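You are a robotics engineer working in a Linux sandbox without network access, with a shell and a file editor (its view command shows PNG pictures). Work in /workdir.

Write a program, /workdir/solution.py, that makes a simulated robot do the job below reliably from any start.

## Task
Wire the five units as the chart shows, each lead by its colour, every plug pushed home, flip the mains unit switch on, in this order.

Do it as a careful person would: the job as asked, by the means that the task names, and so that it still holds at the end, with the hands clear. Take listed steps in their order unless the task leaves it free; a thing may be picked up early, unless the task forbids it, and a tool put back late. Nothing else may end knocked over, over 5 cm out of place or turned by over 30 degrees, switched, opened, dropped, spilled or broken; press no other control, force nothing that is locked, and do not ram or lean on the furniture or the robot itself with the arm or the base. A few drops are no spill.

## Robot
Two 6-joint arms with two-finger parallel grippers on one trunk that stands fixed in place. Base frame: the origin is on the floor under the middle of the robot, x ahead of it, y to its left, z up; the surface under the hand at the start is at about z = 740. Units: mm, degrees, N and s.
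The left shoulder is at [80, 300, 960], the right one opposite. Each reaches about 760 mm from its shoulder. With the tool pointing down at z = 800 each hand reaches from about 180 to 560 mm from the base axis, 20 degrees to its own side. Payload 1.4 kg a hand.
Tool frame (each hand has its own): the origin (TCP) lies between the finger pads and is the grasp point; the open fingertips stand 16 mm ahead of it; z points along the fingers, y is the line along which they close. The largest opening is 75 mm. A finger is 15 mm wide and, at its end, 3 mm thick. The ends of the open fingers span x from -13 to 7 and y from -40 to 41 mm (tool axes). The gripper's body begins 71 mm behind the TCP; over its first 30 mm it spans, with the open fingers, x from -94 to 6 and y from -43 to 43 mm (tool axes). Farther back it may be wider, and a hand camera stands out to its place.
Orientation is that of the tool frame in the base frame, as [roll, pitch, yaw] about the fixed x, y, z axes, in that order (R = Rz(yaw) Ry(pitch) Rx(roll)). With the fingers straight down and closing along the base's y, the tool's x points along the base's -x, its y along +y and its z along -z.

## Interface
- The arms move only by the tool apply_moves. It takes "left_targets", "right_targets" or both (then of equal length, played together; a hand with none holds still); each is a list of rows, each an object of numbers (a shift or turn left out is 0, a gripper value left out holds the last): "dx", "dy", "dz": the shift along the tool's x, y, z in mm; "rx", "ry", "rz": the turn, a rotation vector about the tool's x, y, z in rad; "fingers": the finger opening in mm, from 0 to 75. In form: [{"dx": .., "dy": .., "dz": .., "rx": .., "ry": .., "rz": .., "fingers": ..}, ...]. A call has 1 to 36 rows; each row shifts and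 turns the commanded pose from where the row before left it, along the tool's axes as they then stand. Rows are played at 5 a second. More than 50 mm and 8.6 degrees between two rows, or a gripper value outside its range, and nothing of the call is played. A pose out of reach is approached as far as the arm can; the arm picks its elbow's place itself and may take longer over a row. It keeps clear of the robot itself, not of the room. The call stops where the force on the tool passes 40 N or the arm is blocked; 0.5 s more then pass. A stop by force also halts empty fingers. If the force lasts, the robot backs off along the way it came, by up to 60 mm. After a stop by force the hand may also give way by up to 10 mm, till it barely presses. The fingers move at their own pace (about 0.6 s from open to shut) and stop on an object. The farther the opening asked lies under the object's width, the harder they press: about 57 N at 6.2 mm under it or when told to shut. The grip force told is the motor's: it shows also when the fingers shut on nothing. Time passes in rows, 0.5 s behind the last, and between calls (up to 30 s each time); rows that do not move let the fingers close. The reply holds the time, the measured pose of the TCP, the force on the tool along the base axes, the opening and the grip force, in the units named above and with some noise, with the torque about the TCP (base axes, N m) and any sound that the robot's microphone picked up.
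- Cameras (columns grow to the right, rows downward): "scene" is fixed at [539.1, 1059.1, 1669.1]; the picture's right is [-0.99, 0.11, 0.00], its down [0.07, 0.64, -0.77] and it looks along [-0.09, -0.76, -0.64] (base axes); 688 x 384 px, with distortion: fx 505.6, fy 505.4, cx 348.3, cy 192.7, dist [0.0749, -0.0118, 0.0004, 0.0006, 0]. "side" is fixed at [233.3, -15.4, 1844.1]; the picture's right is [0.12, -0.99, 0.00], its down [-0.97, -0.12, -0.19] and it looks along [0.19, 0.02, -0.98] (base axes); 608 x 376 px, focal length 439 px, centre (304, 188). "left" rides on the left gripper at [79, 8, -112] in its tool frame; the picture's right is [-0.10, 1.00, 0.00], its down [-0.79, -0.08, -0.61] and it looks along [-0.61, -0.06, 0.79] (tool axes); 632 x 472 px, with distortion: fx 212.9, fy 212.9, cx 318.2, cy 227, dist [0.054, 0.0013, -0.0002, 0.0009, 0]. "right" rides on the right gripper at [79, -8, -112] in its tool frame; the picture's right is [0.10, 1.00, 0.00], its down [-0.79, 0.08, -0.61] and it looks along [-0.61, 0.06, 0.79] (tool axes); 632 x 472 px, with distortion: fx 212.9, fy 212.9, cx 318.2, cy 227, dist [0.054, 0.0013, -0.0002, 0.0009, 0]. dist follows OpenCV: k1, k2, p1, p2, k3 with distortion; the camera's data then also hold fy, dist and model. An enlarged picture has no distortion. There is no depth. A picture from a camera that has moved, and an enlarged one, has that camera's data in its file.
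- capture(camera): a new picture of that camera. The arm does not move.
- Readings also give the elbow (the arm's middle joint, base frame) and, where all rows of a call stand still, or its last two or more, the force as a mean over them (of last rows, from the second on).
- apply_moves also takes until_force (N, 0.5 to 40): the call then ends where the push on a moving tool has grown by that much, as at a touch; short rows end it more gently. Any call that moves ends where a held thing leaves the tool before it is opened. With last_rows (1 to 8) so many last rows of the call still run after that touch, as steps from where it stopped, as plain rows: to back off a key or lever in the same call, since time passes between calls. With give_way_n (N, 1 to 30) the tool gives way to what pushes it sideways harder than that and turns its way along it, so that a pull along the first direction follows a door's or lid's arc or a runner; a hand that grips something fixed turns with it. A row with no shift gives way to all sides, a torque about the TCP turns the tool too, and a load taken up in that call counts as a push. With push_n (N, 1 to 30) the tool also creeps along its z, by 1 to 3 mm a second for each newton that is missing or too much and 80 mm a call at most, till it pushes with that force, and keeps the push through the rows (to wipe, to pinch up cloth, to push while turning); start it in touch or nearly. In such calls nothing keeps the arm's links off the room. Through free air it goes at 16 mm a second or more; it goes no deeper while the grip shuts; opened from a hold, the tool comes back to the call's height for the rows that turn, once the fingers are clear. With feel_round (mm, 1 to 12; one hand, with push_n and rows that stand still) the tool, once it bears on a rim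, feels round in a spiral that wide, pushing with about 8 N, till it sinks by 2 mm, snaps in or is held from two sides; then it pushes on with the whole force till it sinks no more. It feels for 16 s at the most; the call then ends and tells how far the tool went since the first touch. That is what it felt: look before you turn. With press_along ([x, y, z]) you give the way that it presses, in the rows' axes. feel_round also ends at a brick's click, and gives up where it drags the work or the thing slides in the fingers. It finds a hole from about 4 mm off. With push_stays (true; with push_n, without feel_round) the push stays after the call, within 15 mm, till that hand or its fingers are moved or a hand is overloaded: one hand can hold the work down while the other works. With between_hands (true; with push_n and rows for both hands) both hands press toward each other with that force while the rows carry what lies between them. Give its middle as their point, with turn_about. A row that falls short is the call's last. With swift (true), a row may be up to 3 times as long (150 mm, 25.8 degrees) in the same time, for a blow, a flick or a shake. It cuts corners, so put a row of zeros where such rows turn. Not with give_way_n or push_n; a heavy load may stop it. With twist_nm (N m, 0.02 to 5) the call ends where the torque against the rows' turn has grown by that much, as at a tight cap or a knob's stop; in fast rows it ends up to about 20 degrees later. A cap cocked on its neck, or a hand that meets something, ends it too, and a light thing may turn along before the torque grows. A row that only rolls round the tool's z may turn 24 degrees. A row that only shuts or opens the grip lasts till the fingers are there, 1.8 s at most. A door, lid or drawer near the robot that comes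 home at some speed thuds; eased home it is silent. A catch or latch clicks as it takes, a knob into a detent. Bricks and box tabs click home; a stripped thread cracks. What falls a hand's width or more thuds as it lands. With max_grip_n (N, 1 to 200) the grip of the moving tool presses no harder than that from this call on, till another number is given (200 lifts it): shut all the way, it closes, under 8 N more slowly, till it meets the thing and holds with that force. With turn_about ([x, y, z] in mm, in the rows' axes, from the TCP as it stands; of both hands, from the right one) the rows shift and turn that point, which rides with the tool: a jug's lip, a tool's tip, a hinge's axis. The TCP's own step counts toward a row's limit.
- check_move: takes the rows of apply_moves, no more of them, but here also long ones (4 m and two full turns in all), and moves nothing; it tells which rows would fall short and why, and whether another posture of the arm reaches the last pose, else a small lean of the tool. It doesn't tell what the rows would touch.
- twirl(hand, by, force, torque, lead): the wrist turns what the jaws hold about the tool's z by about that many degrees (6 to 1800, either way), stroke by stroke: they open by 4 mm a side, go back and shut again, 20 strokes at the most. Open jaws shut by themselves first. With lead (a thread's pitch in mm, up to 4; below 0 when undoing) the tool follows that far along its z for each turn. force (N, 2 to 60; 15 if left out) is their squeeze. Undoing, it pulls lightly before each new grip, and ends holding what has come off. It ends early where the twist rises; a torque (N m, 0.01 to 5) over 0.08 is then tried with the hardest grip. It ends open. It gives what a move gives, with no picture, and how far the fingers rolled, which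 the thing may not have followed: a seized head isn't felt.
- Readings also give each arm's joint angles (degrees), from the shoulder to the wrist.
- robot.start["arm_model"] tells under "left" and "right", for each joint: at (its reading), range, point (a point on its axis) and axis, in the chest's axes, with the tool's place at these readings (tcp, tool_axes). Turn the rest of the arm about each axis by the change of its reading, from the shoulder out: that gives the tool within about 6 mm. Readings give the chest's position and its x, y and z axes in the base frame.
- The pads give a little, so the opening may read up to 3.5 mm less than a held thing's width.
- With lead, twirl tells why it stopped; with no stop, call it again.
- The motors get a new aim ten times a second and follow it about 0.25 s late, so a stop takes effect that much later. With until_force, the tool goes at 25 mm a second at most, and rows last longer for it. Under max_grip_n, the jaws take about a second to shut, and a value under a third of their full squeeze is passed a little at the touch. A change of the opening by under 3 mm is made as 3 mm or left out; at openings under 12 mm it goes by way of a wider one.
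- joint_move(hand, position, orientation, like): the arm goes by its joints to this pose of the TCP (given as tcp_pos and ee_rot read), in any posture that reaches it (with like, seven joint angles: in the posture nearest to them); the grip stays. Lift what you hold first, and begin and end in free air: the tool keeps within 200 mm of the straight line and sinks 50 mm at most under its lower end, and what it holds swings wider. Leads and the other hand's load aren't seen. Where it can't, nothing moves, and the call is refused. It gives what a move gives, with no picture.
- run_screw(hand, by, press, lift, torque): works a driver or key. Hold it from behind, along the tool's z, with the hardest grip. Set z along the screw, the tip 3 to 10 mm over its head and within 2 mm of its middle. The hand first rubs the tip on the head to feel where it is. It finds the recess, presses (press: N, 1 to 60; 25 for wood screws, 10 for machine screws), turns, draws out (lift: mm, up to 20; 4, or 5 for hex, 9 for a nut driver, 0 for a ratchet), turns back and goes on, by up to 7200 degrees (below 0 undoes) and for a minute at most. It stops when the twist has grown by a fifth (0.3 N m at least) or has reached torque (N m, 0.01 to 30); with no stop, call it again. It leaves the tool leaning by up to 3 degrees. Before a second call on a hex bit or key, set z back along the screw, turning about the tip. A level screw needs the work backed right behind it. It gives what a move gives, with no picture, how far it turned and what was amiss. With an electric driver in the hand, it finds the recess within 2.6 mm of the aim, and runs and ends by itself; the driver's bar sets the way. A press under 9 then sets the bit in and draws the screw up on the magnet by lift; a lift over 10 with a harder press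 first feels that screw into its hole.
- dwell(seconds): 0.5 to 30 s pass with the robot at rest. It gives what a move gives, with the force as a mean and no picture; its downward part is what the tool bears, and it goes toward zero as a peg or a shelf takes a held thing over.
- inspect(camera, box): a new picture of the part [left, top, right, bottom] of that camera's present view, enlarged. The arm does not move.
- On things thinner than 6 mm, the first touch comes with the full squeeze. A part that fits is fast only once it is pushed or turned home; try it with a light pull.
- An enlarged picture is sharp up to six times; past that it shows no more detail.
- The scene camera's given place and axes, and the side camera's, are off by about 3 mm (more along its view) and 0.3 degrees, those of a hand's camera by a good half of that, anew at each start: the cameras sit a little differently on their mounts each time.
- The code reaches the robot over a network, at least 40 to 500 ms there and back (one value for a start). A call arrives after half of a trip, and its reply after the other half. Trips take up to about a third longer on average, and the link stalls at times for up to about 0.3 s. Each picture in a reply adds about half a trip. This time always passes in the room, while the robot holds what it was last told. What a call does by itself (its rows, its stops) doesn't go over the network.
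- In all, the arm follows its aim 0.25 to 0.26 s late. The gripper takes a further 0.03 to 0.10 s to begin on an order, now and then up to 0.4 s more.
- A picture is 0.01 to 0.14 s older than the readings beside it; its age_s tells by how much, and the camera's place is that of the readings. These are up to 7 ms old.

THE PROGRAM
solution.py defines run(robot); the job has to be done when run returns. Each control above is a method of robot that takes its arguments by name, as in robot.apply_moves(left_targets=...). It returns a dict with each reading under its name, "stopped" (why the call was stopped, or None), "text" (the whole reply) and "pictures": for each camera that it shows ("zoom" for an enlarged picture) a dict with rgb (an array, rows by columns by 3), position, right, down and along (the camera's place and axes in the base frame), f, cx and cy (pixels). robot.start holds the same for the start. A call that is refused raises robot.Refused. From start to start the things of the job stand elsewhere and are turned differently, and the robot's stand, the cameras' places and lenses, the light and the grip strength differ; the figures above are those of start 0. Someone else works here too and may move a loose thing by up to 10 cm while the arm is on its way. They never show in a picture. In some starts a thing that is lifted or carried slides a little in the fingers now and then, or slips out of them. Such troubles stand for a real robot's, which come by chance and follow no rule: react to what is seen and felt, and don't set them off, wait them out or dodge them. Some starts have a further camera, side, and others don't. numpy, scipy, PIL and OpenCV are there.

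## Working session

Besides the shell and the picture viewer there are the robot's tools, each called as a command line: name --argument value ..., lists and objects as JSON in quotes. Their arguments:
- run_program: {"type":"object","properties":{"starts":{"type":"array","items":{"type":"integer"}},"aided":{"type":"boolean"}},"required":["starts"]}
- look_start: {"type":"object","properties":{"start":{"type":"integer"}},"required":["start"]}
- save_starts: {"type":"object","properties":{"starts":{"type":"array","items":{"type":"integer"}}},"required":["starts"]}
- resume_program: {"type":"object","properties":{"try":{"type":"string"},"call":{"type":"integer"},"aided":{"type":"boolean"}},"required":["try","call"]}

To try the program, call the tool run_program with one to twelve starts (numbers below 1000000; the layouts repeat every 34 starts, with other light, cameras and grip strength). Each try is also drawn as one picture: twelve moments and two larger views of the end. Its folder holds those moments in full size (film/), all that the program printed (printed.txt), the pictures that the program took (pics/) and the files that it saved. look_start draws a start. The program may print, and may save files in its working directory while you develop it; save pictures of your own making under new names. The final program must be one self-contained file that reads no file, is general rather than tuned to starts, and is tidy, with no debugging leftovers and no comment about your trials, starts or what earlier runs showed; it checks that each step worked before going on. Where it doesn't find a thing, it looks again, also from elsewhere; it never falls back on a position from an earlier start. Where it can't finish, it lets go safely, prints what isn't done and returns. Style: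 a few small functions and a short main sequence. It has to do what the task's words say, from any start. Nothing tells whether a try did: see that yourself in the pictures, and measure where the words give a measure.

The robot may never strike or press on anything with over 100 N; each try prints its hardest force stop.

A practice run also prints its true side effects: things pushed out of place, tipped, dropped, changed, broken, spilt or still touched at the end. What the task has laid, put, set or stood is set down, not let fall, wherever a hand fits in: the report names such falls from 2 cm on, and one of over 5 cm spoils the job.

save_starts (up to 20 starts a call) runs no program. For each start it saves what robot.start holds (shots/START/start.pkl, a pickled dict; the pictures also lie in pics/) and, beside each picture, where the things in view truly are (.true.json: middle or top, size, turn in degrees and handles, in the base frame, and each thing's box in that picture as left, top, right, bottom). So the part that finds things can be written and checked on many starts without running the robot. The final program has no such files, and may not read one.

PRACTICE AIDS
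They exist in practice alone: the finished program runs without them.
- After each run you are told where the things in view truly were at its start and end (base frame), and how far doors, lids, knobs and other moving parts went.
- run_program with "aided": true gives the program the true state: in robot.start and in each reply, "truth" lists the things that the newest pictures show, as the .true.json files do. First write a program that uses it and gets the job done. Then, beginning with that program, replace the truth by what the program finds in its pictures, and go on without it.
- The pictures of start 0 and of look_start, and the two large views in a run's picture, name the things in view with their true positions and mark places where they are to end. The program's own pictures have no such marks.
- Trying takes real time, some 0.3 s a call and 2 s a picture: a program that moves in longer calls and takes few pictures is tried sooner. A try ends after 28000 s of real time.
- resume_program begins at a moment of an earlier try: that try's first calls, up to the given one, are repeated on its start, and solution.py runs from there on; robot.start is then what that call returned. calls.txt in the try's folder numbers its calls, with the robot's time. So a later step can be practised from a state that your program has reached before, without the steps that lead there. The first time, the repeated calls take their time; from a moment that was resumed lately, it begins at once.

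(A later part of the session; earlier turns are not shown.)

```bash
cd /workdir && ls && wc -l src/* w/dev.py w/ej.py w/mk.sh && cat w/mk.sh && cat src/a_geo* src/b_view* src/c_arm*
```

```text
pics
runs
shots
solution.py
src
src_v020
src_v022
start0
w
  101 src/a_geo.py
  261 src/b_view.py
  166 src/c_arm.py
  174 src/d_find.py
  237 src/e_plan.py
  511 src/f_job.py
   25 w/dev.py
   36 w/ej.py
    1 w/mk.sh
 1512 total
cd /workdir; cat src/*.py w/dev.py w/$1.py > solution.py; python3 -m pyflakes solution.py 2>/dev/null | head; python3 -c "import ast;ast.parse(open('solution.py').read())"
import itertools
from collections import Counter, namedtuple

import cv2
import numpy as np
from scipy.spatial.transform import Rotation

# ---------------------------------------------------------------- the things

TABLE = 740.0
# The row's frame: origin on the table under the middle of the mains unit's front, x into the units.
# name: (middle y, width, depth, height, colour)
UNITS = {"start box": (279.8, 60, 70, 73, "yellow"),
         "controller": (150, 135, 90, 78, "white"),
         "mains unit": (0, 100, 110, 78, "white"),
         "motor driver": (-150, 135, 90, 78, "green"),
         "ring chuck": (-294.8, 75, 75, 73, "blue")}
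SOCKET_Z = 40.0
SOCKETS = {"KEY": 279.8, "START": 194, "SUPPLY": 150, "STEP": 106, "LOGIC": 24.2, "LOAD": -24.2,
           "PULSE": -106, "POWER": -150, "MOTOR": -194, "COIL": -294.8}
CHART = {"yellow": ("KEY", "START"), "green": ("MOTOR", "COIL"), "white": ("SUPPLY", "LOGIC"),
         "red": ("LOAD", "POWER"), "blue": ("STEP", "PULSE")}
# A plug's frame: origin in the middle of its body, x along the pin, z up.
PIN = {"yellow": 14.0, "green": 30.0, "white": 10.0, "red": 10.0, "blue": 13.0}
BORE = {"yellow": 2.17, "green": 3.52, "white": 3.15, "red": 3.15, "blue": (6.4, 4.4)}
SHOULDER, BOOT, RADIUS = 13.0, 10.0, 7.0

# ---------------------------------------------------------------- geometry

DOWN = np.diag([-1.0, 1.0, -1.0])
inv, norm = np.linalg.inv, np.linalg.norm


def rotm(vector):
    return cv2.Rodrigues(np.array(vector, float))[0]


def rotv(matrix):
    return Rotation.from_matrix(matrix).as_rotvec()


def frame(rotation=np.eye(3), place=(0, 0, 0)):
    pose = np.eye(4)
    pose[:3, :3], pose[:3, 3] = rotation, place
    return pose


def shift(x=0.0, y=0.0, z=0.0):
    return frame(place=(x, y, z))


def turn(x=0.0, y=0.0, z=0.0):
    return frame(rotm(np.radians([x, y, z])))


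def nudge(step):
    """The pose of a shift (mm) and a rotation vector (rad), or the poses of many."""
    poses = np.tile(np.eye(4), step.shape[:-1] + (1, 1))
    poses[..., :3, :3], poses[..., :3, 3] = Rotation.from_rotvec(step[..., 3:]).as_matrix(), step[..., :3]
    return poses


def gap(goal, pose):
    """Shift and rotation vector from pose to goal, along the outer axes."""
    return np.r_[goal[:3, 3] - pose[:3, 3], rotv(goal[:3, :3] @ pose[:3, :3].T)]


def apply(pose, points):
    return np.asarray(points, float) @ pose[:3, :3].T + pose[:3, 3]


def apply_all(poses, points):
    return np.moveaxis(np.tensordot(poses[:, :3], np.insert(points, 3, 1, -1), (2, -1)), 1, -1)


def apart(pose, other):
    return norm(pose[:3, 3] - other[:3, 3])


def heading(pose):
    return np.degrees(np.arctan2(pose[1, 0], pose[0, 0]))


def unrolled(pose):
    """The pose turned about its x till its y lies nearest to the outer y."""
    return pose @ turn(x=np.degrees(np.arctan2(pose[1, 2], pose[1, 1])))


def corners(*spans):
    return np.array(list(itertools.product(*spans)), float)


def pieces(a, b, length, trim=0.0):
    """The line from a to b, shortened at both ends and cut into pieces of about that length."""
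    a, b = np.asarray(a, float), np.asarray(b, float)
    full = norm(b - a)
    at = np.linspace(trim, full - trim, max(1, round((full - 2 * trim) / length)) + 1)
    points = a + (b - a) * at[:, None] / full
    return np.stack([points[:-1], points[1:]], 1)


# ---------------------------------------------------------------- pictures

class View:
    """One picture with its camera."""

    def __init__(self, picture):
        self.rgb = picture["rgb"]
        self.size = np.array(self.rgb.shape[1::-1])
        axes = np.array([picture["right"], picture["down"], picture["along"]]).T
        self.pose = frame(Rotation.from_matrix(axes).as_matrix(), picture["position"])
        self.eye = self.pose[:3, 3]
        self.f = np.array([picture["f"], picture.get("fy", picture["f"])])
        self.centre = np.array([picture["cx"], picture["cy"]]) - 0.5
        self.dist = picture.get("dist", np.zeros(5))
        self.tone = cv2.GaussianBlur(np.log(self.rgb.astype(np.float32) + 20), (0, 0), 0.7)
        self.hidden = np.zeros(self.rgb.shape[:2], np.uint8)

    def move(self, by):
        self.pose = by @ self.pose
        self.eye = self.pose[:3, 3]

    def project(self, points):
        points = (points - self.eye) @ self.pose[:3, :3]
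        x, y = np.moveaxis(points[..., :2] / np.maximum(points[..., 2:], 1e-3), -1, 0)
        k1, k2, p1, p2, _ = self.dist
        r = np.minimum(x * x + y * y, 4)
        radial = 1 + r * (k1 + r * k2)
        return np.stack([x * radial + 2 * p1 * x * y + p2 * (r + 2 * x * x),
                         y * radial + 2 * p2 * x * y + p1 * (r + 2 * y * y)], -1) * self.f + self.centre

    def hide(self, points):
        """Rule out what the convex hull of these points covers."""
        hull = cv2.convexHull(np.clip(self.project(points), -2e4, 2e4).astype(np.int32))
        cv2.fillConvexPoly(self.hidden, hull, 1)

    def shows(self, pixels):
        inside = ((pixels > 2) & (pixels < self.size - 3)).all(-1)
        column, line = np.moveaxis(np.clip(pixels, 0, self.size - 1).astype(int), -1, 0)
        return inside & (self.hidden[line, column] == 0)


def sample(image, pixels):
    grid = pixels.reshape(len(pixels), -1, 2).astype(np.float32)
    values = cv2.remap(image, grid, None, cv2.INTER_LINEAR, borderMode=cv2.BORDER_REPLICATE)
    return values.reshape(pixels.shape[:-1] + image.shape[2:])


def find_edges(view, ends, reach):
    """For line pieces in the picture: the normal, the way along it to the best edge, and that edge's weight."""
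    along = ends[:, 1] - ends[:, 0]
    normal = along[:, ::-1] * [1, -1] / np.maximum(norm(along, axis=1, keepdims=True), 1e-6)
    offsets = np.arange(-reach - 2, reach + 3)
    grid = (ends[:, 0, None, None] + along[:, None, None] * np.linspace(0.1, 0.9, 5)[:, None, None]
            + normal[:, None, None] * offsets[:, None])
    profile = sample(view.tone, grid).mean(1)
    slope = norm(profile[:, 2:] - profile[:, :-2], axis=-1) / 2
    before, at, after = slope[:, :-2], slope[:, 1:-1], slope[:, 2:]
    merit = np.tanh(at / 0.15) * (at >= before) * (at >= after) * np.exp(-(offsets[2:-2] / reach) ** 2)
    best = np.arange(len(ends)), merit.argmax(1)
    bend = np.minimum(before[best] - 2 * at[best] + after[best], -1e-6)
    way = offsets[2:-2][best[1]] + np.clip((before[best] - after[best]) / (2 * bend), -1, 1)
    return normal, way, np.clip((at[best] - 0.012) / 0.04, 0, 1) * (merit[best] > 0)


def fit_edges(views, shape, start, prior, spread, reaches):
    """Lay a shape's edges on those in the pictures, staying near the prior pose within the spread (mm, degrees).

    Gives the pose and the share of the edges in sight that found their match."""
    pose, share = start, 0.0
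    spread = np.r_[spread[:3], np.radians(spread[3:])]
    for reach in reaches:
        matches = []
        for view in views:
            edges, trust = shape(apply(inv(pose), view.eye))
            ends = view.project(apply(pose, edges))
            seen = view.shows(ends).all(1)
            if seen.sum() >= 6:
                normal, way, weight = find_edges(view, ends[seen], reach)
                goal = (ends[seen].mean(1) * normal).sum(1) + way
                matches.append((view, edges[seen], normal, goal, weight, trust[seen]))
        if not matches:
            return pose, 0.0
        weight, trust = (np.concatenate([match[k] for match in matches]) for k in (4, 5))

        def misfit(trial):
            return np.concatenate([(view.project(apply(trial, edges)).mean(1) * normal).sum(1) - goal
                                   for view, edges, normal, goal, _, _ in matches])

        for _ in range(4):
            error = misfit(pose)
            slopes = np.array([misfit(pose @ nudge(step)) - error for step in np.diag(spread * 1e-3)]).T * 1e3
            firm = trust * weight / (max(0.6, reach / 4) ** 2 + error ** 2) / 2
            off = gap(inv(prior) @ pose, np.eye(4)) / spread
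            step = np.linalg.solve((slopes.T * firm) @ slopes + np.eye(6), -(slopes.T * firm) @ error - off)
            pose = pose @ nudge(step * spread)
        share = np.average(np.minimum(2 * weight, 1) * (abs(misfit(pose)) < 1.5), weights=trust)
    return pose, share


def likeness(rgb, colour):
    """How much each pixel looks like that colour, from 0 to 1."""
    hue, tint, light = np.moveaxis(cv2.cvtColor(rgb.astype(np.float32) / 255, cv2.COLOR_RGB2HSV), -1, 0)
    if colour == "white":
        warm = np.exp(-(((hue + 150) % 360 - 180) / 35) ** 2)
        return np.clip((0.42 - 0.17 * warm - tint) / 0.14, 0, 1) * np.clip((light - 0.3) / 0.2, 0, 1)
    middle, width = HUES[colour]
    near = np.clip((width - abs((hue - middle + 180) % 360 - 180)) / 6, 0, 1)
    return near * np.clip((tint - 0.3) / 0.2, 0, 1) * np.clip((light - 0.08) / 0.08, 0, 1)


HUES = {"yellow": (56, 17), "green": (142, 32), "red": (354, 18), "blue": (222, 22)}


def edge_scores(view, edges, poses, blur, colour=None):
    """For each of many poses, how well the picture has edges along these (and the colour inside them)."""
    tone = cv2.GaussianBlur(view.tone, (0, 0), blur)
    slope = np.dstack([cv2.Sobel(tone, -1, 1, 0), cv2.Sobel(tone, -1, 0, 1)]) * blur / 8
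    ends = view.project(apply_all(poses, edges))
    along = ends[:, :, 1] - ends[:, :, 0]
    along /= np.maximum(norm(along, axis=-1, keepdims=True), 1e-6)
    found = sample(slope, ends.mean(2))
    u, v = found[..., :3], found[..., 3:]
    across = norm(u * along[..., 1:] - v * along[..., :1], axis=-1)
    lengthwise = norm(u * along[..., :1] + v * along[..., 1:], axis=-1)
    score = np.tanh((across - lengthwise) / 0.07)
    if colour:
        like = cv2.GaussianBlur(likeness(view.rgb, colour), (0, 0), blur / 2)
        inward = along[..., ::-1] * [1, -1] * 2 * blur
        inward *= np.sign(((ends.mean((1, 2))[:, None] - ends.mean(2)) * inward).sum(-1, keepdims=True))
        score += sample(like, ends.mean(2) + inward) - 0.7 * sample(like, ends.mean(2) - inward)
    return (score * view.shows(ends.mean(2))).mean(1)


def slant(view, poses):
    """The sine of the angle between the line of sight and each pose's x."""
    sight = view.eye - poses[..., :3, 3]
    return norm(np.cross(sight, poses[..., :3, 0]), axis=-1) / norm(sight, axis=-1)


def search(view, edges, start, pivot, scatter, blurs, colour=None, count=2500):
    """The best of many poses scattered about the start (mm and degrees, in the pivot's frame), ever more closely."""
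    steps, scatter = np.zeros((1, 6)), np.r_[scatter[:3], np.radians(scatter[3:])]
    for stage, blur in enumerate(blurs):
        steps = steps[RANDOM.integers(len(steps), size=count)] + RANDOM.normal(size=(count, 6)) * scatter * 0.4 ** stage
        poses = pivot @ nudge(steps) @ inv(pivot) @ start
        unlikely = ((steps / scatter) ** 2).sum(1) * 0.002
        if colour:  # seen end on, a plug's whole outline would fit that of its rear face
            unlikely += slant(view, poses) < 0.7 * slant(view, start)
        order = np.argsort(unlikely - edge_scores(view, edges, poses, blur, colour))
        steps = steps[order[:count // 50]]
    return poses[order[0]]


RANDOM = np.random.default_rng(0)


# ---------------------------------------------------------------- shapes

def unit_edges(name):
    """A unit's edges as (pieces, the two faces that meet there, trust), in the row's frame."""
    middle, width, depth, top, _ = UNITS[name]
    front, up = (-1, 0, 0), (0, 0, 1)
    left, right = middle + width / 2, middle - width / 2
    found = [(pieces((0, left, top), (0, right, top), 12, 3), (front, up), 0.3),
             (pieces((depth, left, top), (depth, right, top), 15, 3), (up, up), 0.5),
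             (pieces((-23, middle - 12, 1.8), (-23, middle + 12, 1.8), 7, 1), (up, up), 0.6)]
    for y, side in ((left, 1), (right, -1)):
        found += [(pieces((0, y, 0), (0, middle + 12 * side, 0), 12, 3), (front, front), 0.5),
                  (pieces((0, y, 0), (0, y, top), 12, 3), (front, (0, side, 0)), 0.5),
                  (pieces((0, y, top), (depth, y, top), 15, 3), (up, up), 0.5),
                  (pieces((-23, middle + 12 * side, 1.8), (0, middle + 12 * side, 1.8), 7, 1), (up, up), 1)]
    for colour, pair in CHART.items():
        for y in (SOCKETS[s] for s in pair if right < SOCKETS[s] < left):
            if colour == "blue":
                rim = np.array([(1, 1), (1, -1), (-1, -1), (-1, 1)]) * BORE[colour]
            else:
                angle = np.arange(10) * np.pi / 5
                rim = np.c_[np.cos(angle), np.sin(angle)] * BORE[colour] * 1.035
            rim = np.c_[np.zeros(len(rim)), rim] + (0, y, SOCKET_Z)
            found += [(pieces(a, b, 3.5), (front, front), 1.5) for a, b in zip(rim, np.roll(rim, 1, 0))]
    return found


ROW_PARTS = [(piece, faces, trust) for name in UNITS for part, faces, trust in unit_edges(name) for piece in part]
ROW_EDGES, ROW_FACES, ROW_TRUST = (np.array(column, float) for column in zip(*ROW_PARTS))
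UNIT_BOXES = np.array([[(0, y - w / 2, 0), (d, y + w / 2, h)] for y, w, d, h, _ in UNITS.values()])


def seated_boxes(filled):
    return [np.array([(-42, -8, -8), (0, 8, 8)]) + (0, SOCKETS[socket], SOCKET_Z) for socket in filled]


def row_shape(origin, filled):
    """A function that gives the row's edges as seen from an eye, about this origin, and how far each is trusted."""
    def shape(eye):
        middles = ROW_EDGES.mean(1)
        sight = eye + origin - middles
        sight = sight / norm(sight, axis=1, keepdims=True) + 1e-9
        seen = (ROW_FACES * sight[:, None]).sum(-1).max(1) > 0.12
        for low, high in [*(UNIT_BOXES + [(1, 1, -9), (-1, -1, -1)]), *seated_boxes(filled)]:
            a, b = (low - middles) / sight, (high - middles) / sight
            enter, leave = np.minimum(a, b).max(1), np.maximum(a, b).min(1)
            seen &= (enter > leave) | (leave < 0)
        return ROW_EDGES[seen] - origin, ROW_TRUST[seen]
    return shape


def plug_ring(colour, x, inset=0.0):
    """The corners of a plug's cross-section: a rounded square for the blue one, else an octagon."""
    if colour == "blue":
        angle = np.radians(np.arange(16) * 30 - np.arange(16) // 4 * 30)
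        middles = np.repeat([(1, 1), (-1, 1), (-1, -1), (1, -1)], 4, 0) * (5.3, 4.8)
        ring = middles + np.c_[np.cos(angle), np.sin(angle)] * (2.2 - inset)
    else:
        angle = np.radians(np.arange(8) * 45 + 22.5)
        ring = np.c_[np.cos(angle), np.sin(angle)] * (RADIUS - inset) / np.cos(np.pi / 8)
    return np.c_[np.full(len(ring), x), ring]


def plug_shape(colour):
    """A function that gives a plug's edges as seen from an eye, and how far each is trusted."""
    bevel = 2.2 if colour == "blue" else 1.0
    points = np.concatenate([plug_ring(colour, end * (SHOULDER - bevel * back), bevel * inset)
                             for back, inset in ((0, 1), (0.3, 0.3), (1, 0)) for end in (1, -1)])

    def shape(eye):
        sight = -eye / norm(eye)
        flat = (points - eye) / ((points - eye) @ sight)[:, None] @ np.linalg.svd(sight[None])[2][1:].T
        hull = points[cv2.convexHull((flat * 1e3).astype(np.float32), returnPoints=False).ravel()]
        parts = [(pieces(a, b, 1.5 + 0.08 * abs(a - b)[0]), min(1.0, norm(a - b) / 1.5))
                 for a, b in zip(hull, np.roll(hull, 1, 0)) if norm(a - b) > 0.7]
        ring = plug_ring(colour, np.sign(eye[0]) * (SHOULDER - RIM * bevel))
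        before = np.roll(ring, 1, 0)
        facing = np.cross(ring - before, (1, 0, 0)) @ eye > norm(ring - before, axis=1) * (RADIUS + 0.1 * norm(eye))
        for k in np.flatnonzero(facing & (norm(ring - before, axis=1) > 3)):
            if abs(sight[0]) > 0.4:
                parts.append((pieces(ring[k], before[k], 1.5, 0.5), 0.7))
            if facing[k - 1] and colour != "blue":
                parts.append((pieces(before[k], before[k] * (-1, 1, 1), 6, 1), 0.5))
        edges = np.concatenate([part for part, _ in parts])
        trust = np.concatenate([np.full(len(part), trust) for part, trust in parts])
        path = edges.mean(1) - sight * np.linspace(0, 45, 23)[:, None, None]
        back, aside = -SHOULDER - path[..., 0], norm(path[..., 1:], axis=-1)
        covered = ((back > 0) & (back < BOOT + 6) & (aside < np.maximum(4.6 - 0.14 * back, 3))
                   | (path[..., 0] > SHOULDER) & (path[..., 0] < SHOULDER + PIN[colour]) & (aside < 4)).any(0)
        return edges[~covered], trust[~covered]
    return shape


RIM = 0.8


def hand_parts(opening):
    """Convex parts that enclose the fingers and the gripper's body, in the tool's frame."""
    parts = [corners((-94, 8), (-48, 48), (-66, -100))]
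    for side in (1, -1):
        for outline in ([(7, 3.5, 17), (-7, 3.5, 17), (7, 10, -6), (-27, 10, -6)],
                        [(7, 10, -6), (-27, 10, -6), (7, 31, -52), (-75, 31, -52), (7, 31, -70)]):
            parts.append(np.array([(x, side * (opening / 2 + y * outer), z)
                                   for x, y, z in outline for outer in (0, 1)]))
    return parts


# ---------------------------------------------------------------- the arms

JOINTS = [0, 1, 3, 4, 5, 6]
STIFFNESS = np.array([80, 80, 80, 10, 10, 10]) * 1e3  # N mm for each radian
SHAKE = np.radians([0.9, 1.6, -1.3, 1.6, 1.3, 1.3])  # frees every joint from its friction
MOST_SAG = np.array([10, 20, 10, 0.04, 0.04, 0.04])


class Arm:
    """One arm: its kinematics, its last readings and the pose that it was last told to take (aim)."""

    def __init__(self, robot, hand):
        self.robot, self.hand, self.side = robot, hand, 1 if hand == "left" else -1
        model, chest = robot.start["arm_model"][hand], np.array(robot.start["chest position"])
        self.rest = np.radians(model["at"])[JOINTS]
        self.low, self.high = np.radians(model["range"])[JOINTS].T
        self.points = np.array(model["point"])[JOINTS] + chest
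        self.axes = np.array([axis / norm(axis) for axis in np.array(model["axis"])[JOINTS]])
        self.rest_pose = frame(rotm(rotv(np.array(model["tool_axes"]).T)), model["tcp"] + chest)
        wrist = self.points[5] + self.axes[5] * ((self.points[4] - self.points[5]) @ self.axes[5])
        self.wrist = apply(inv(self.rest_pose), wrist)
        self.links = norm(np.diff([*self.points[1:4], wrist], axis=0), axis=1)
        self.zero = 0
        self.zero = self.rest - self.inverse(self.rest_pose)
        self.sounds = set()
        self.read(robot.start)
        self.aim, self.sag = self.pose, np.zeros(6)
        self.camera = View(robot.start["pictures"][hand])  # in the tool's frame
        self.camera.move(inv(self.pose))

    def forward(self, angles):
        """The tool's pose at these joint angles, and the Jacobian."""
        pose, axes, points = np.eye(4), [], []
        for axis, point, angle in zip(self.axes, self.points, angles - self.rest):
            axes.append(pose[:3, :3] @ axis)
            points.append(apply(pose, point))
            rotation = rotm(axis * angle)
            pose = pose @ frame(rotation, point - rotation @ point)
        pose = pose @ self.rest_pose
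        return pose, np.c_[np.cross(axes, pose[:3, 3] - points), axes].T

    def inverse(self, poses):
        """The joint angles for one pose or many, whatever the joints' limits."""
        x, y, z = (poses[..., :3, :3] @ self.wrist + poses[..., :3, 3] - self.points[0]).T
        yaw = np.arctan2(y, x)
        hand = Rotation.from_rotvec(np.multiply.outer(yaw, (0, 0, -1))).as_matrix() @ poses[..., :3, :3] @ DOWN
        pitch, swing, roll = Rotation.from_matrix(hand).as_euler("YXZ").T
        (upper, fore, drop), shoulder = self.links, self.points[1] - self.points[0]
        out = np.hypot(x, y) - norm(shoulder[:2]) + drop * np.sin(pitch)
        up = z - shoulder[2] + drop * np.cos(pitch)
        bend = np.arccos(np.clip((out ** 2 + up ** 2 - upper ** 2 - fore ** 2) / (2 * upper * fore), -1, 1))
        lean = np.arctan2(out, up) - np.arctan2(fore * np.sin(bend), upper + fore * np.cos(bend))
        yaw, swing, roll = yaw * self.side, swing * self.side, roll * self.side
        return np.stack([-yaw, lean, bend, pitch - lean - bend, swing, roll], -1) + self.zero

    def leeway(self, poses):
        """For each pose, by how many degrees the joints stay off their limits and the elbow off being straight."""
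        angles = self.inverse(poses)
        room = np.minimum(angles - self.low - np.radians([0, 0, 28, 0, 12, 0]), self.high - angles)
        return np.degrees(room.min(-1))

    def read(self, reply):
        def own(name):
            return reply[f"{self.hand}_{name}"]
        self.pose = frame(Rotation.from_euler("xyz", own("ee_rot"), degrees=True).as_matrix(), own("tcp_pos"))
        self.opening, self.stopped = own("width"), reply["stopped"]
        note_reply(self, reply)
        if self.stopped:
            self.aim = self.pose

    def held_back(self, most):
        """Whether the last move was stopped, or left the tool that far beside its aim."""
        return self.stopped or norm((self.aim - self.pose)[:2, 3]) > most

    def call(self, control, **arguments):
        """Use a control of the robot, and listen for a plug that snaps home or pops out."""
        reply = getattr(self.robot, control)(**arguments)
        heard = " ".join(text for text in reply["text"].splitlines() if text.startswith("heard"))
        self.sounds |= {sound for sound in ("snap", "pop") if sound in heard}
        return reply

    def travel(self, goal):
        """Go through free air, by the joints or else straight."""
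        euler = Rotation.from_matrix(goal[:3, :3]).as_euler("xyz", degrees=True)
        self.sag = np.zeros(6)
        try:
            reply = self.call("joint_move", hand=self.hand, position=goal[:3, 3].tolist(), orientation=euler.tolist())
        except self.robot.Refused:
            note("REFUSED")
            return self.glide(goal, 30)
        self.aim = goal
        self.read(reply)

    def play(self, poses, fingers=None, swift=False):
        """Go through these poses, five a second, with more between those that lie far apart."""
        poses = through([self.aim, *poses], 135 if swift else 45)
        for first in range(0, len(poses), 36):
            rows = []
            for pose in poses[first:first + 36]:
                step = gap(inv(self.aim) @ pose, np.eye(4))
                rows.append(dict(zip(("dx", "dy", "dz", "rx", "ry", "rz"), step.tolist())))
                self.aim = pose
            if fingers is not None:
                rows[0]["fingers"] = fingers
            self.read(self.call("apply_moves", swift=swift, **{self.hand + "_targets": rows}))
            if self.stopped:
                return

    def glide(self, goal, pace=20):
        self.play(line(self.aim, goal, pace))

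    def settle(self, goal, fingers=None):
        """Come to rest at the goal, allowing for how far the last rests fell short."""
        aim = moved(goal, self.sag)
        self.play(line(self.aim, aim, 15) + self.shake([aim] * 12, 1.0, 0.3) + [aim], fingers)
        self.sag = np.clip(self.sag + 0.7 * gap(goal, self.pose), -MOST_SAG, MOST_SAG)

    def grip(self, opening):
        self.play([self.aim], opening)

    def bent(self, pose, change):
        """The pose with the joints turned by that much."""
        angles = self.inverse(pose)
        return self.forward(angles + change)[0] @ inv(self.forward(angles)[0]) @ pose

    def shake(self, poses, first, last):
        """These poses with every joint swung to and fro, so that friction holds none aside."""
        sizes = np.linspace(first, last, len(poses)) * (-1) ** np.arange(len(poses))
        return [self.bent(pose, SHAKE * size) for pose, size in zip(poses, sizes)]

    def pressing(self, pose, point, force, torque):
        """The aim at which the soft joints, with the tool held at this pose, load its point with force and torque."""
        load = np.r_[force, torque + np.cross(pose[:3, :3] @ point, force)]
        return self.bent(pose, self.forward(self.inverse(pose))[1].T @ load / STIFFNESS)

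    def look(self):
        return View(self.call("capture", camera=self.hand)["pictures"][self.hand])

    def zoom(self, point, times):
        """An enlarged picture about that point."""
        half = self.camera.size / times / 2
        pixel = np.clip(self.camera.project(apply(inv(self.pose), point)), half, self.camera.size - half)
        box = np.r_[pixel - half, pixel + half].round().astype(int).tolist()
        return View(self.call("inspect", camera=self.hand, box=box)["pictures"]["zoom"])

    def hide_in(self, *views):
        for view, part in itertools.product(views, hand_parts(self.opening)):
            view.hide(apply(self.pose, part))


def line(start, goal, pace):
    """Poses along the straight way, no farther apart than the pace (mm)."""
    way = gap(goal, start)
    count = int(max(norm(way[:3]) / pace, norm(way[3:]) / min(pace / 100, max(pace, 45) / 345))) + 1
    return [moved(start, way * (k + 1) / count) for k in range(count)]


def through(stops, pace):
    return [pose for a, b in zip(stops, stops[1:]) for pose in line(a, b, pace)]


def moved(pose, way):
    """The pose after a shift and a turn about its own origin, along the outer axes."""
    return frame(rotm(way[3:]) @ pose[:3, :3], pose[:3, 3] + way[:3])
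```

```bash
cd /workdir && cat src/d_find* src/e_plan*
```

```text
# ---------------------------------------------------------------- finding things

def flat_poses(places):
    """Poses on the table from rows of x, y and heading."""
    poses = np.tile(shift(z=TABLE), (len(places), 1, 1))
    poses[:, :3, :3] = Rotation.from_euler("z", places[:, 2:], degrees=True).as_matrix()
    poses[:, :2, 3] = places[:, :2]
    return poses


def guess_row(views):
    """The row's pose at which the units' colours fit the pictures best."""
    likes = [{colour: likeness(view.rgb, colour) for colour in CHART} for view in views]
    best = np.array([520.0, 0, 0])
    for span in ((160, 200, 20), (20, 25, 4), (5, 6, 1.5)):
        places = best + corners(*(np.linspace(-1, 1, count) for count in (17, 17, 7))) * span
        poses, score = flat_poses(places), 0
        for y, width, depth, top, colour in UNITS.values():
            across, fill = y + np.linspace(-0.47, 0.47, 5) * width, np.array([0.06, 0.5, 0.94])
            points = np.r_[corners(fill * depth, across, [top]), corners([0], across, fill * top)]
            for view, like in zip(views, likes):
                pixels = view.project(apply_all(poses, points))
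                score = score + np.sqrt(0.05 + (sample(like[colour], pixels) * view.shows(pixels)).mean(1))
        best = places[score.argmax()]
    return flat_poses(best[None])[0]


def sight_row(views, expected, origin=(0, 0, 0), filled=(), doubt=10):
    """Where a hand camera sees the row's point that is expected at this pose, and the share of edges that match.

    The first view is the whole picture, the others are enlarged parts. The camera may be turned by some degrees
    against its reading, and the row may be off by the doubt (mm)."""
    view, shape, spread = views[0], row_shape(origin, filled), (15, 15, 15, 3, 3, 3)
    edges = shape(apply(inv(expected), view.eye))[0]
    edges = edges[view.shows(view.project(apply(expected, edges))).any(1)][::2]
    best = expected, 0.0
    for attempt in range(1, 5) if len(edges) > 8 else ():
        pivot = frame(view.pose[:3, :3], view.eye + (expected[:3, 3] - view.eye) * 0.3)
        scatter = np.array([doubt, doubt, doubt, 3, 3, 3]) * (0.7 + 0.3 * attempt)
        pose = search(view, edges, expected, pivot, scatter, (3.5, 2.5, 1.8, 1.2))
        for reaches in ((6, 4, 3), (5, 3, 2)):
            pose, share = fit_edges([view], shape, pose, pose, spread, reaches)
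        best = max(best, (pose, share), key=lambda fit: fit[1])
        if best[1] > 0.88:
            break
    return fit_edges(views, shape, best[0], best[0], spread, (4, 3, 2))


def sight_plug(view, colour, expected, scatter, blurs):
    """Where a close view shows a plug that is expected at this pose, and the share of its edges that match.

    A round plug may lie rolled onto a corner. The blurs (mm) say how coarsely the search begins and how it goes on."""
    shape, scale, fits = plug_shape(colour), view.f[0] / norm(expected[:3, 3] - view.eye), []
    for roll in (0,) if colour == "blue" else (0, 22.5):
        start = expected @ turn(x=roll)
        edges = shape(apply(inv(start), view.eye))[0]
        pose = search(view, edges, start, start, scatter, scale * np.array(blurs), colour)
        fits.append(fit_edges([view], shape, pose, start, scatter, (6, 4, 3, 3)))
    fits = [fit for fit in fits if slant(view, fit[0]) > 0.6 * slant(view, expected)]
    return max(fits, key=lambda fit: fit[1], default=(expected, 0.0))


def lead_fan(view, colour, plug, end, height):
    """Points on arcs about one end of a lying plug, in its frame, and how much each looks like its lead."""
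    fan = np.multiply.outer(np.arange(16, 32, 5), np.exp(1j * np.linspace(-0.7, 0.7, 29)))
    points = np.stack([end * (SHOULDER + fan.real), fan.imag, np.full(fan.shape, height)], -1)
    return points, sample(cv2.GaussianBlur(likeness(view.rgb, colour), (0, 0), 3), view.project(apply(plug, points)))


def lies_reversed(view, colour, plug):
    """Whether the view shows a lead at the end of the plug where this pose has its pin, and none at the other."""
    front, back = (np.mean(like.max(1) - np.percentile(like, 20, axis=1))
                   for _, like in (lead_fan(view, colour, plug, end, -1) for end in (1, -1)))
    note("  lead", round(float(front), 2), round(float(back), 2))
    return front > 0.6 and back < 0.25


def lead_aside(view, colour, plug):
    """How far to the side the lead has curved some way behind its plug."""
    points, like = lead_fan(view, colour, plug, -1, -4)
    note("  aside", round(np.average(points[-1, :, 1], weights=like[-1] ** 2 + 1e-3), 1))
    return np.average(points[-1, :, 1], weights=like[-1] ** 2 + 1e-3)


def plug_colour(view, plug):
    """The colour of a plug that is seen from behind, however deep in the hand's shade."""
    pixels = view.project(apply(plug, corners([-SHOULDER], np.arange(-4, 5), np.arange(-4, 5))))[None]
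    rgb = np.median(sample(view.rgb.astype(np.float32), pixels), 1, keepdims=True)
    hue, tint, _ = cv2.cvtColor(rgb / 255, cv2.COLOR_RGB2HSV)[0, 0]
    return min(HUES, key=lambda colour: abs((hue - HUES[colour][0] + 180) % 360 - 180)) if tint > 0.48 else "white"


MAP_STEP = 2.0
MAP = np.stack(np.broadcast_arrays(*np.ogrid[150:680:MAP_STEP, -560:560:MAP_STEP], TABLE + 8), -1)


def colour_maps(views):
    """The table from above: how much each place looks like each lead's colour."""
    layers = np.zeros(MAP.shape[:2] + (len(CHART) + 1,), np.float32)
    for view in views:
        pixels = view.project(MAP)
        shown = view.shows(pixels)
        for k, image in enumerate([likeness(view.rgb, colour) for colour in CHART] + [view.tone.min(-1)]):
            layers[shown, k] = sample(cv2.GaussianBlur(image, (0, 0), 0.6), pixels)[shown]
    maps = dict(zip(CHART, np.moveaxis(layers, -1, 0).copy()))
    brighter = cv2.morphologyEx(layers[..., -1], cv2.MORPH_TOPHAT, cv2.getStructuringElement(cv2.MORPH_ELLIPSE, (13, 13)))
    maps["white"] *= np.clip(brighter / 0.25 - 0.4, 0, 1)  # not the table's sheen
    return maps


def map_pixels(points):
    return (points[..., 1::-1] - MAP[0, 0, 1::-1]) / MAP_STEP


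def crossed_leads(maps, loose):
    """The colours of the leads that another loose lead lies across, so that its map shows them cut in two."""
    parts = {}
    for colour, pose in loose:
        labels = cv2.connectedComponents((maps[colour] > 0.45).astype(np.uint8), connectivity=4)[1]
        on_plug = sample(labels.astype(np.float32), map_pixels(apply(pose, corners((-18, -9, 0), [0], [0]))).round()[None])
        parts[colour] = np.maximum(parts.get(colour, 0), labels * np.isin(labels, on_plug))
    beside = {colour: cv2.dilate((part > 0).astype(np.uint8), np.ones((5, 5))) > 0 for colour, part in parts.items()}
    cuts = {(upper, lower) for upper, lower in itertools.permutations(parts, 2)
            if len(set(parts[lower][beside[upper]]) - {0}) > 1}
    return {lower for upper, lower in cuts if (lower, upper) not in cuts}


def stencils(angle):
    """Averaging masks about a plug's middle: its body, its boot, and the places round it that lack its colour."""
    a, b = (np.mgrid[-20:21, -20:21] * MAP_STEP)
    x, y = a * np.cos(angle) + b * np.sin(angle), b * np.cos(angle) - a * np.sin(angle)
    zones = [(x, -11, 11, y, -5, 5), (x, -26, -14, y, -2, 2), (x, -12, 12, y, 10, 15), (x, -12, 12, y, -15, -10),
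             (x, 19, 32, abs(y), -1, 8), (x, -30, -19, abs(y), 6, 11)]
    masks = [np.clip(np.minimum.reduce([u - u0, u1 - u, v - v0, v1 - v]) / MAP_STEP + 0.5, 0, 1)
             for u, u0, u1, v, v0, v1 in zones]
    return [(mask / mask.sum()).astype(np.float32) for mask in masks]


HEADINGS = np.arange(-180, 180, 10)
STENCILS = np.array([stencils(np.radians(angle)) for angle in HEADINGS])


def plug_candidates(image, others):
    """The places of a colour map that could be a plug, as (score, pose). Other leads may lie across it."""
    cells = np.argwhere((cv2.blur(image, (5, 5)) > 0.35) & (cv2.blur(image, (19, 19)) < 0.7))
    own, other = (np.lib.stride_tricks.sliding_window_view(np.pad(layer, 20), (41, 41))[tuple(cells.T)]
                  for layer in (image, np.minimum(others, 1 - image)))
    body, boot, *around = np.tensordot(STENCILS, own, ((2, 3), (1, 2))).transpose(1, 2, 0)
    body_covered, boot_covered = np.tensordot(STENCILS[:, :2], other, ((2, 3), (1, 2))).transpose(1, 2, 0)
    body, boot = body + 0.6 * body_covered, boot + 0.5 * boot_covered
    scores = body + 0.6 * np.minimum(boot, body) - 0.6 * np.max(around, 0) - np.mean(around, 0)
    return [(score.max(), shift(*MAP[tuple(cell)][:2], TABLE + RADIUS) @ turn(z=HEADINGS[score.argmax()]))
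            for cell, score in zip(cells, scores) if score.max() > 0.8]


def stretches(image, count):
    """Some straight stretches of the lead on a colour map, picked by chance, each as the pose of its middle."""
    found = []
    for cell in RANDOM.permutation(np.argwhere((image > 0.6) & (cv2.blur(image, (7, 7)) < 0.5)))[:count]:
        poses = flat_poses(corners(*MAP[tuple(cell)][:2, None], HEADINGS)) @ shift(z=RADIUS)
        along = sample(image, map_pixels(apply_all(poses, corners(np.arange(-14, 15, 2), [0], [0])))).mean(1)
        found += [pose for pose, score in zip(poses, along) if score > max(0.6, along.max() - 1e-3)]
    return found


def best_plugs(candidates, count):
    """The best candidates that lie apart."""
    found = []
    for score, pose in sorted(candidates, key=lambda candidate: -candidate[0]):
        if len(found) < count and all(apart(pose, other) > 22 for _, other in found):
            found.append((score, pose))
    return found


# ---------------------------------------------------------------- planning

OPENING = 28.0
BY_LEAD = 42.0  # how far behind a plug its lead is gripped
CARRY = 39.0  # how far a plug is lifted
LANE = 105.0  # how far before the units a plug is carried along them
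REACH = {"yellow": 150, "green": 170, "white": 195, "red": 195, "blue": 270}  # slack between a lead's boots


def grasp(tilt, lean=0, flip=0, back=0):
    """The tool's pose in the frame of a lying plug: leaning back and aside, a fingertip's corner at the table."""
    height = 0.5 - RADIUS + 6 * abs(np.sin(np.radians(tilt))) + 13 * abs(np.sin(np.radians(lean)))
    place = shift(-1.5 - back, 0, height)
    return place @ turn(z=180 * flip) @ turn(x=lean) @ turn(y=-tilt) @ frame(DOWN) @ shift(z=-16)


# Grips with what speaks against each: those that can push a plug in, and those that can move it on the table.
PUSH_GRIPS = [(grasp(40), 0), (grasp(46), 4), (grasp(34), 6)]
MOVE_GRIPS = [(grasp(tilt, lean, flip, back), abs(tilt - 20) / 8 + abs(lean) + 3 * flip + 1.5 * back)
              for tilt in (20, 40, 0, -18) for lean in (0, 14, -14, 28, -28) for flip in (0, 1) for back in (0, BY_LEAD)]


def by_lead(grip):
    """Whether this grip takes a plug by the lead behind it."""
    return apply(grip, (0, 0, 16))[0] < -SHOULDER


def hand_points():
    """Points on the fingers, the gripper's body, its camera and the wrist, in the tool's frame."""
    parts = [corners(np.linspace(-94, 6, 5), np.linspace(-43, 43, 5), (-71, -100)),
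             corners((64, 94), (-22, 0, 22), (-100, -135)), corners((-76, -12), (-32, 32), (-140, -200))]
    for z in np.linspace(16, -64, 11):
        front = np.interp(z, (-48, -42, -31, 16), (-93, -72, -50, -6))
        outer = OPENING / 2 + np.interp(z, (-50, -8, 16), (25, 7, 3))
        parts.append(corners(np.linspace(front, 6, 6), (-outer, outer), [z]))
    return np.concatenate(parts)


HAND = hand_points()


class Bench:
    """What is known of the table: the row of units, the filled sockets and what lies about."""

    def __init__(self, row):
        self.row, self.filled = row, set()
        self.unsure = set()  # filled sockets whose plug may not be home
        self.latched = set()  # sockets in which a plug was heard to snap home
        self.loose = []  # (colour, pose)
        self.blanks = []  # (colour, pose) where a close look showed no plug
        self.turned = []  # (colour, pose) where it showed one lying the other way round
        self.setbacks = Counter()  # failed tries in a row, for each lead and socket
        self.moves = Counter()  # how often a lead's plugs were laid elsewhere since one last went in
        self.maps = {}

    def free(self, colour):
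        return sorted(set(CHART[colour]) - self.filled, key=SOCKETS.get)

    def judge(self, colour, score, pose):
        """A possible plug after what close looks showed there, and where the other end of its lead is seated."""
        def near(places):
            return [place for name, place in places if name == colour and apart(pose, place) < 15]
        for socket in self.filled & set(CHART[colour]):
            way = apart(pose, self.mouth(socket) @ shift(-25, 0, -33))
            score -= 0.4 * (way < 35) + (way > REACH[colour] + 110)  # its own lead hanging down, or too far for it
        return score - 0.25 * len(near(self.blanks)), (near(self.turned) or [pose])[-1]

    def mouth(self, socket):
        return self.row @ shift(0, SOCKETS[socket], SOCKET_Z)

    def boxes(self):
        """What the hands keep off, in the row's frame: the units, what stands on them and the seated plugs."""
        tops = [[(12, y - 30, 0), (depth - 8, y + 30, top + 24)] for y, _, depth, top, _ in UNITS.values()]
        return np.array([*UNIT_BOXES, *tops, *seated_boxes(self.filled)])

    def clearance(self, poses):
        """For each pose of the tool, how far the hand stays off those boxes, the trunk, the side wall and the chart."""
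        points, boxes = apply_all(inv(self.row) @ poses, HAND)[:, :, None], self.boxes()
        off_boxes = np.maximum(boxes[:, 0] - points, points - boxes[:, 1]).max(-1).min((1, 2))
        off_walls = np.minimum(points[..., 1] + 620, 125 - points[..., 0]).min((1, 2))
        return np.minimum.reduce([off_boxes, off_walls, apply_all(poses, HAND)[..., 0].min(1) - 175])

    def clutter(self, points, colour):
        """How much of these points is covered by leads of other colours."""
        return sample(sum(image for name, image in self.maps.items() if name != colour), map_pixels(points)).mean(-1)

    def route(self, start, end, lift=CARRY):
        """The poses that a plug is carried through: up, out to the lane before the units, along it and in."""
        def lifted(pose, lane):
            back = max(0.0, (inv(self.row) @ pose)[0, 3] + LANE) if lane else 0.0
            return shift(*(-back * self.row[:2, 0]), TABLE + RADIUS + lift - pose[2, 3]) @ pose
        return [lifted(start, False), lifted(start, True), lifted(end, True), lifted(end, False)]

    def fits(self, arm, poses):
        """For each pose of the tool, whether the arm gets there with room to spare."""
        across = np.minimum(poses[:, 1, 3] * arm.side, apply_all(poses, arm.wrist[None])[:, 0, 1] * arm.side)
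        good = (arm.leeway(poses) > 7) & (across > -190)
        if good.any():
            good[good] = self.clearance(poses[good]) > 5
        return good

    def passable(self, arm, grip, start, end):
        """Whether the arm can take a plug with this grip and carry it from start to end."""
        stops = [shift(z=110) @ start, start, *self.route(start, end), end]
        return self.fits(arm, np.array(through(stops, 25)) @ grip).all()


def colour_of(socket):
    return next(colour for colour, pair in CHART.items() if socket in pair)


def before(mouth, colour, distance):
    """A plug's pose with its tip that far before a socket's mouth."""
    return mouth @ shift(-distance - PIN[colour] - SHOULDER)


def socket_for(bench, colour, plug):
    """The free socket for a plug, so that the two ends of its lead need not cross."""
    free = bench.free(colour)
    others = [pose for name, pose in bench.loose if name == colour and pose is not plug]
    divide = others[0][1, 3] if others else np.mean([bench.mouth(name)[1, 3] for name in free])
    return free[-1] if plug[1, 3] > divide else free[0]


def pushers(bench, arms, colour, socket):
    """The arms and grips that can push a plug into this socket, the best first."""
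    mouth = bench.mouth(socket)
    poses = np.array([before(mouth, colour, distance) for distance in (70, -PIN[colour])])
    options = [(cost - arm.side * mouth[1, 3] / 20, arm, grip) for arm in arms for grip, cost in PUSH_GRIPS
               if arm.leeway(poses @ grip).min() > 7 and arm.side * mouth[1, 3] > -110]
    return [option[1:] for option in sorted(options, key=lambda option: option[0])]


def plan_direct(bench, arms, colour, plug, socket):
    """An arm and a grip that take the plug from where it lies to its socket, or None."""
    end = before(bench.mouth(socket), colour, 25)
    for arm, grip in pushers(bench, arms, colour, socket):
        if bench.passable(arm, grip, plug, end):
            return arm, grip
    return None


def rate_spots(bench, arms, colour, plug, socket):
    """Spots that a plug could be laid on so that it is easier to plug in, and what speaks against each."""
    mouth = bench.mouth(socket)
    across = np.r_[mouth[1, 3] + np.arange(-240, 241, 40), plug[1, 3] + np.arange(-40, 41, 40)]
    places = corners(mouth[0, 3] - np.arange(85, 240, 30), across, np.arange(-120, 121, 20))
    spots = flat_poses(places) @ shift(z=RADIUS)
    cost = (norm(spots[:, :2, 3] - plug[:2, 3], axis=1) / 12 + norm(spots[:, :2, 3] - mouth[:2, 3], axis=1) / 10
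            + abs(places[:, 2]) / 5 + 120 * bench.clutter(apply_all(spots, FOOTPRINT), colour))
    ready = np.zeros(len(spots), bool)
    for arm, grip in pushers(bench, arms, colour, socket):
        ready |= np.min([arm.leeway(spots @ turn(z=swing) @ grip) for swing in (-25, 25)], 0) > 7
    cost += 60 * ~ready
    for anchor in set(CHART[colour]) & bench.filled:
        boots = apply_all(spots, np.array([(-23.0, 0, 0)]))[:, 0]
        cost += 3 * np.maximum(0, norm(boots - apply(bench.mouth(anchor), (-36, 0, 0)), axis=1) - REACH[colour])
    return spots, cost


def plan_move(bench, arms, colour, plug, socket, grips=MOVE_GRIPS):
    """An arm, a grip and a spot to lay the plug on, or None."""
    (spots, cost), options = rate_spots(bench, arms, colour, plug, socket), []
    for arm, (grip, dislike) in itertools.product(arms, grips):
        if bench.fits(arm, np.array([shift(z=z) @ plug @ grip for z in (0, 40, 110)])).all():
            good = np.flatnonzero(arm.leeway(spots @ grip) > 7)
            dislike += 120 * bench.clutter(apply(plug @ grip @ shift(z=16), FINGERPRINT)[None], colour)[0]
            dislike += RANDOM.uniform(0, 30 * (bench.setbacks[colour] + max(0, bench.moves[colour] - 1)))
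            options += [(cost[k] + dislike, arm, grip, spots[k]) for k in good[np.argsort(cost[good])[:25]]]
    for _, arm, grip, spot in sorted(options, key=lambda option: option[0]):
        if bench.passable(arm, grip, plug, spot):
            return arm, grip, spot
    return None


def plan_roll(bench, arms, step):
    """A pose in which the plug, let go, tips over onto its next face."""
    spots, cost = rate_spots(bench, arms, step.colour, step.plug, step.socket)
    spots = np.concatenate([spots @ shift(z=5) @ turn(y=12) @ turn(x=roll) for roll in ROLLS])
    good = np.flatnonzero(step.arm.leeway(spots @ step.grip) > 7)
    for spot in spots[good[np.argsort(np.tile(cost, len(ROLLS))[good])[:100]]]:
        if bench.passable(step.arm, step.grip, step.plug, spot):
            return spot
    raise Trouble("there is no room to roll the plug over")


def plan_tug(bench, arms, colour):
    """A step that draws a lead out by a stretch that is clear of other leads and not near a seated end, or None."""
    def doubt(pose):
        seated = [apart(pose, bench.mouth(socket) @ shift(-36)) for socket in set(CHART[colour]) & bench.filled]
        return 1000 * bench.clutter(apply(pose, FINGERPRINT)[None], colour)[0] - min(seated + [120])
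    grips, socket = [option for option in MOVE_GRIPS if by_lead(option[0])], bench.free(colour)[0]
    for stretch in sorted(stretches(bench.maps[colour], 20), key=doubt)[:12]:
        plan = plan_move(bench, arms, colour, stretch @ shift(BY_LEAD), socket, grips)
        if plan:
            return Step(colour, stretch @ shift(BY_LEAD), socket, *plan, tug=True)
    return None


ROLLS = (66, -66)
FOOTPRINT = corners(np.arange(-30.0, 41, 5), np.arange(-20, 21, 4), [0])
FINGERPRINT = corners(np.arange(-12.0, 13, 3), np.arange(-18, 19, 3), [0])
PLUGPRINT = corners(np.arange(-12.0, 28, 3), np.arange(-18, 19, 3), [0])
# With a spot, the plug is only laid there. In a tug it is an imagined plug, just ahead of the stretch to be gripped.
Step = namedtuple("Step", "colour plug socket arm grip spot tug", defaults=[False])


def buries(bench, colour):
    """How many loose plugs of other leads lie where this lead is going to hang."""
    right, left = sorted(SOCKETS[socket] for socket in CHART[colour])
    places = [(inv(bench.row) @ pose)[:2, 3] for name, pose in bench.loose if name != colour]
    return sum(x > -160 and right - 15 < y < left + 15 for x, y in places)


def next_step(bench, arms):
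    """The plug to handle next and how. So that leads don't tangle, one that lies under another waits for it;
    begun leads come first, then plugs that lie near the units and free of others. A lead whose plug is
    hidden, out of reach or keeps failing is drawn out."""
    options, crossed = [], crossed_leads(bench.maps, bench.loose)
    note("crossed", crossed) if crossed else None
    for colour, plug in bench.loose:
        socket = socket_for(bench, colour, plug)
        direct = plan_direct(bench, arms, colour, plug, socket) if bench.setbacks[colour] < 2 else None
        cost = (2500 * bench.clutter(apply(plug, PLUGPRINT)[None], colour)[0] - (inv(bench.row) @ plug)[0, 3]
                + 500 * (colour in crossed) + (-300 if len(bench.free(colour)) == 1 else 70 * buries(bench, colour))
                + 60 * (direct is None) + 100 * max(0, bench.setbacks[colour] - 1) + 20 * bench.moves[colour])
        options.append((cost, colour, plug, socket, direct))
    note("costs", [(colour[0], socket, round(cost)) for cost, colour, _, socket, _ in options])
    for _, colour, plug, socket, direct in sorted(options, key=lambda option: option[0]):
        plan = (*direct, None) if direct else plan_move(bench, arms, colour, plug, socket)
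        step = plan_tug(bench, arms, colour) if not plan or bench.setbacks[colour] % 4 == 3 else None
        if step or plan:
            return step or Step(colour, plug, socket, *plan)
    tugs = (plan_tug(bench, arms, colour) for colour in sorted(CHART, key=bench.moves.__getitem__) if bench.free(colour))
    return next(filter(None, tugs), None)
```

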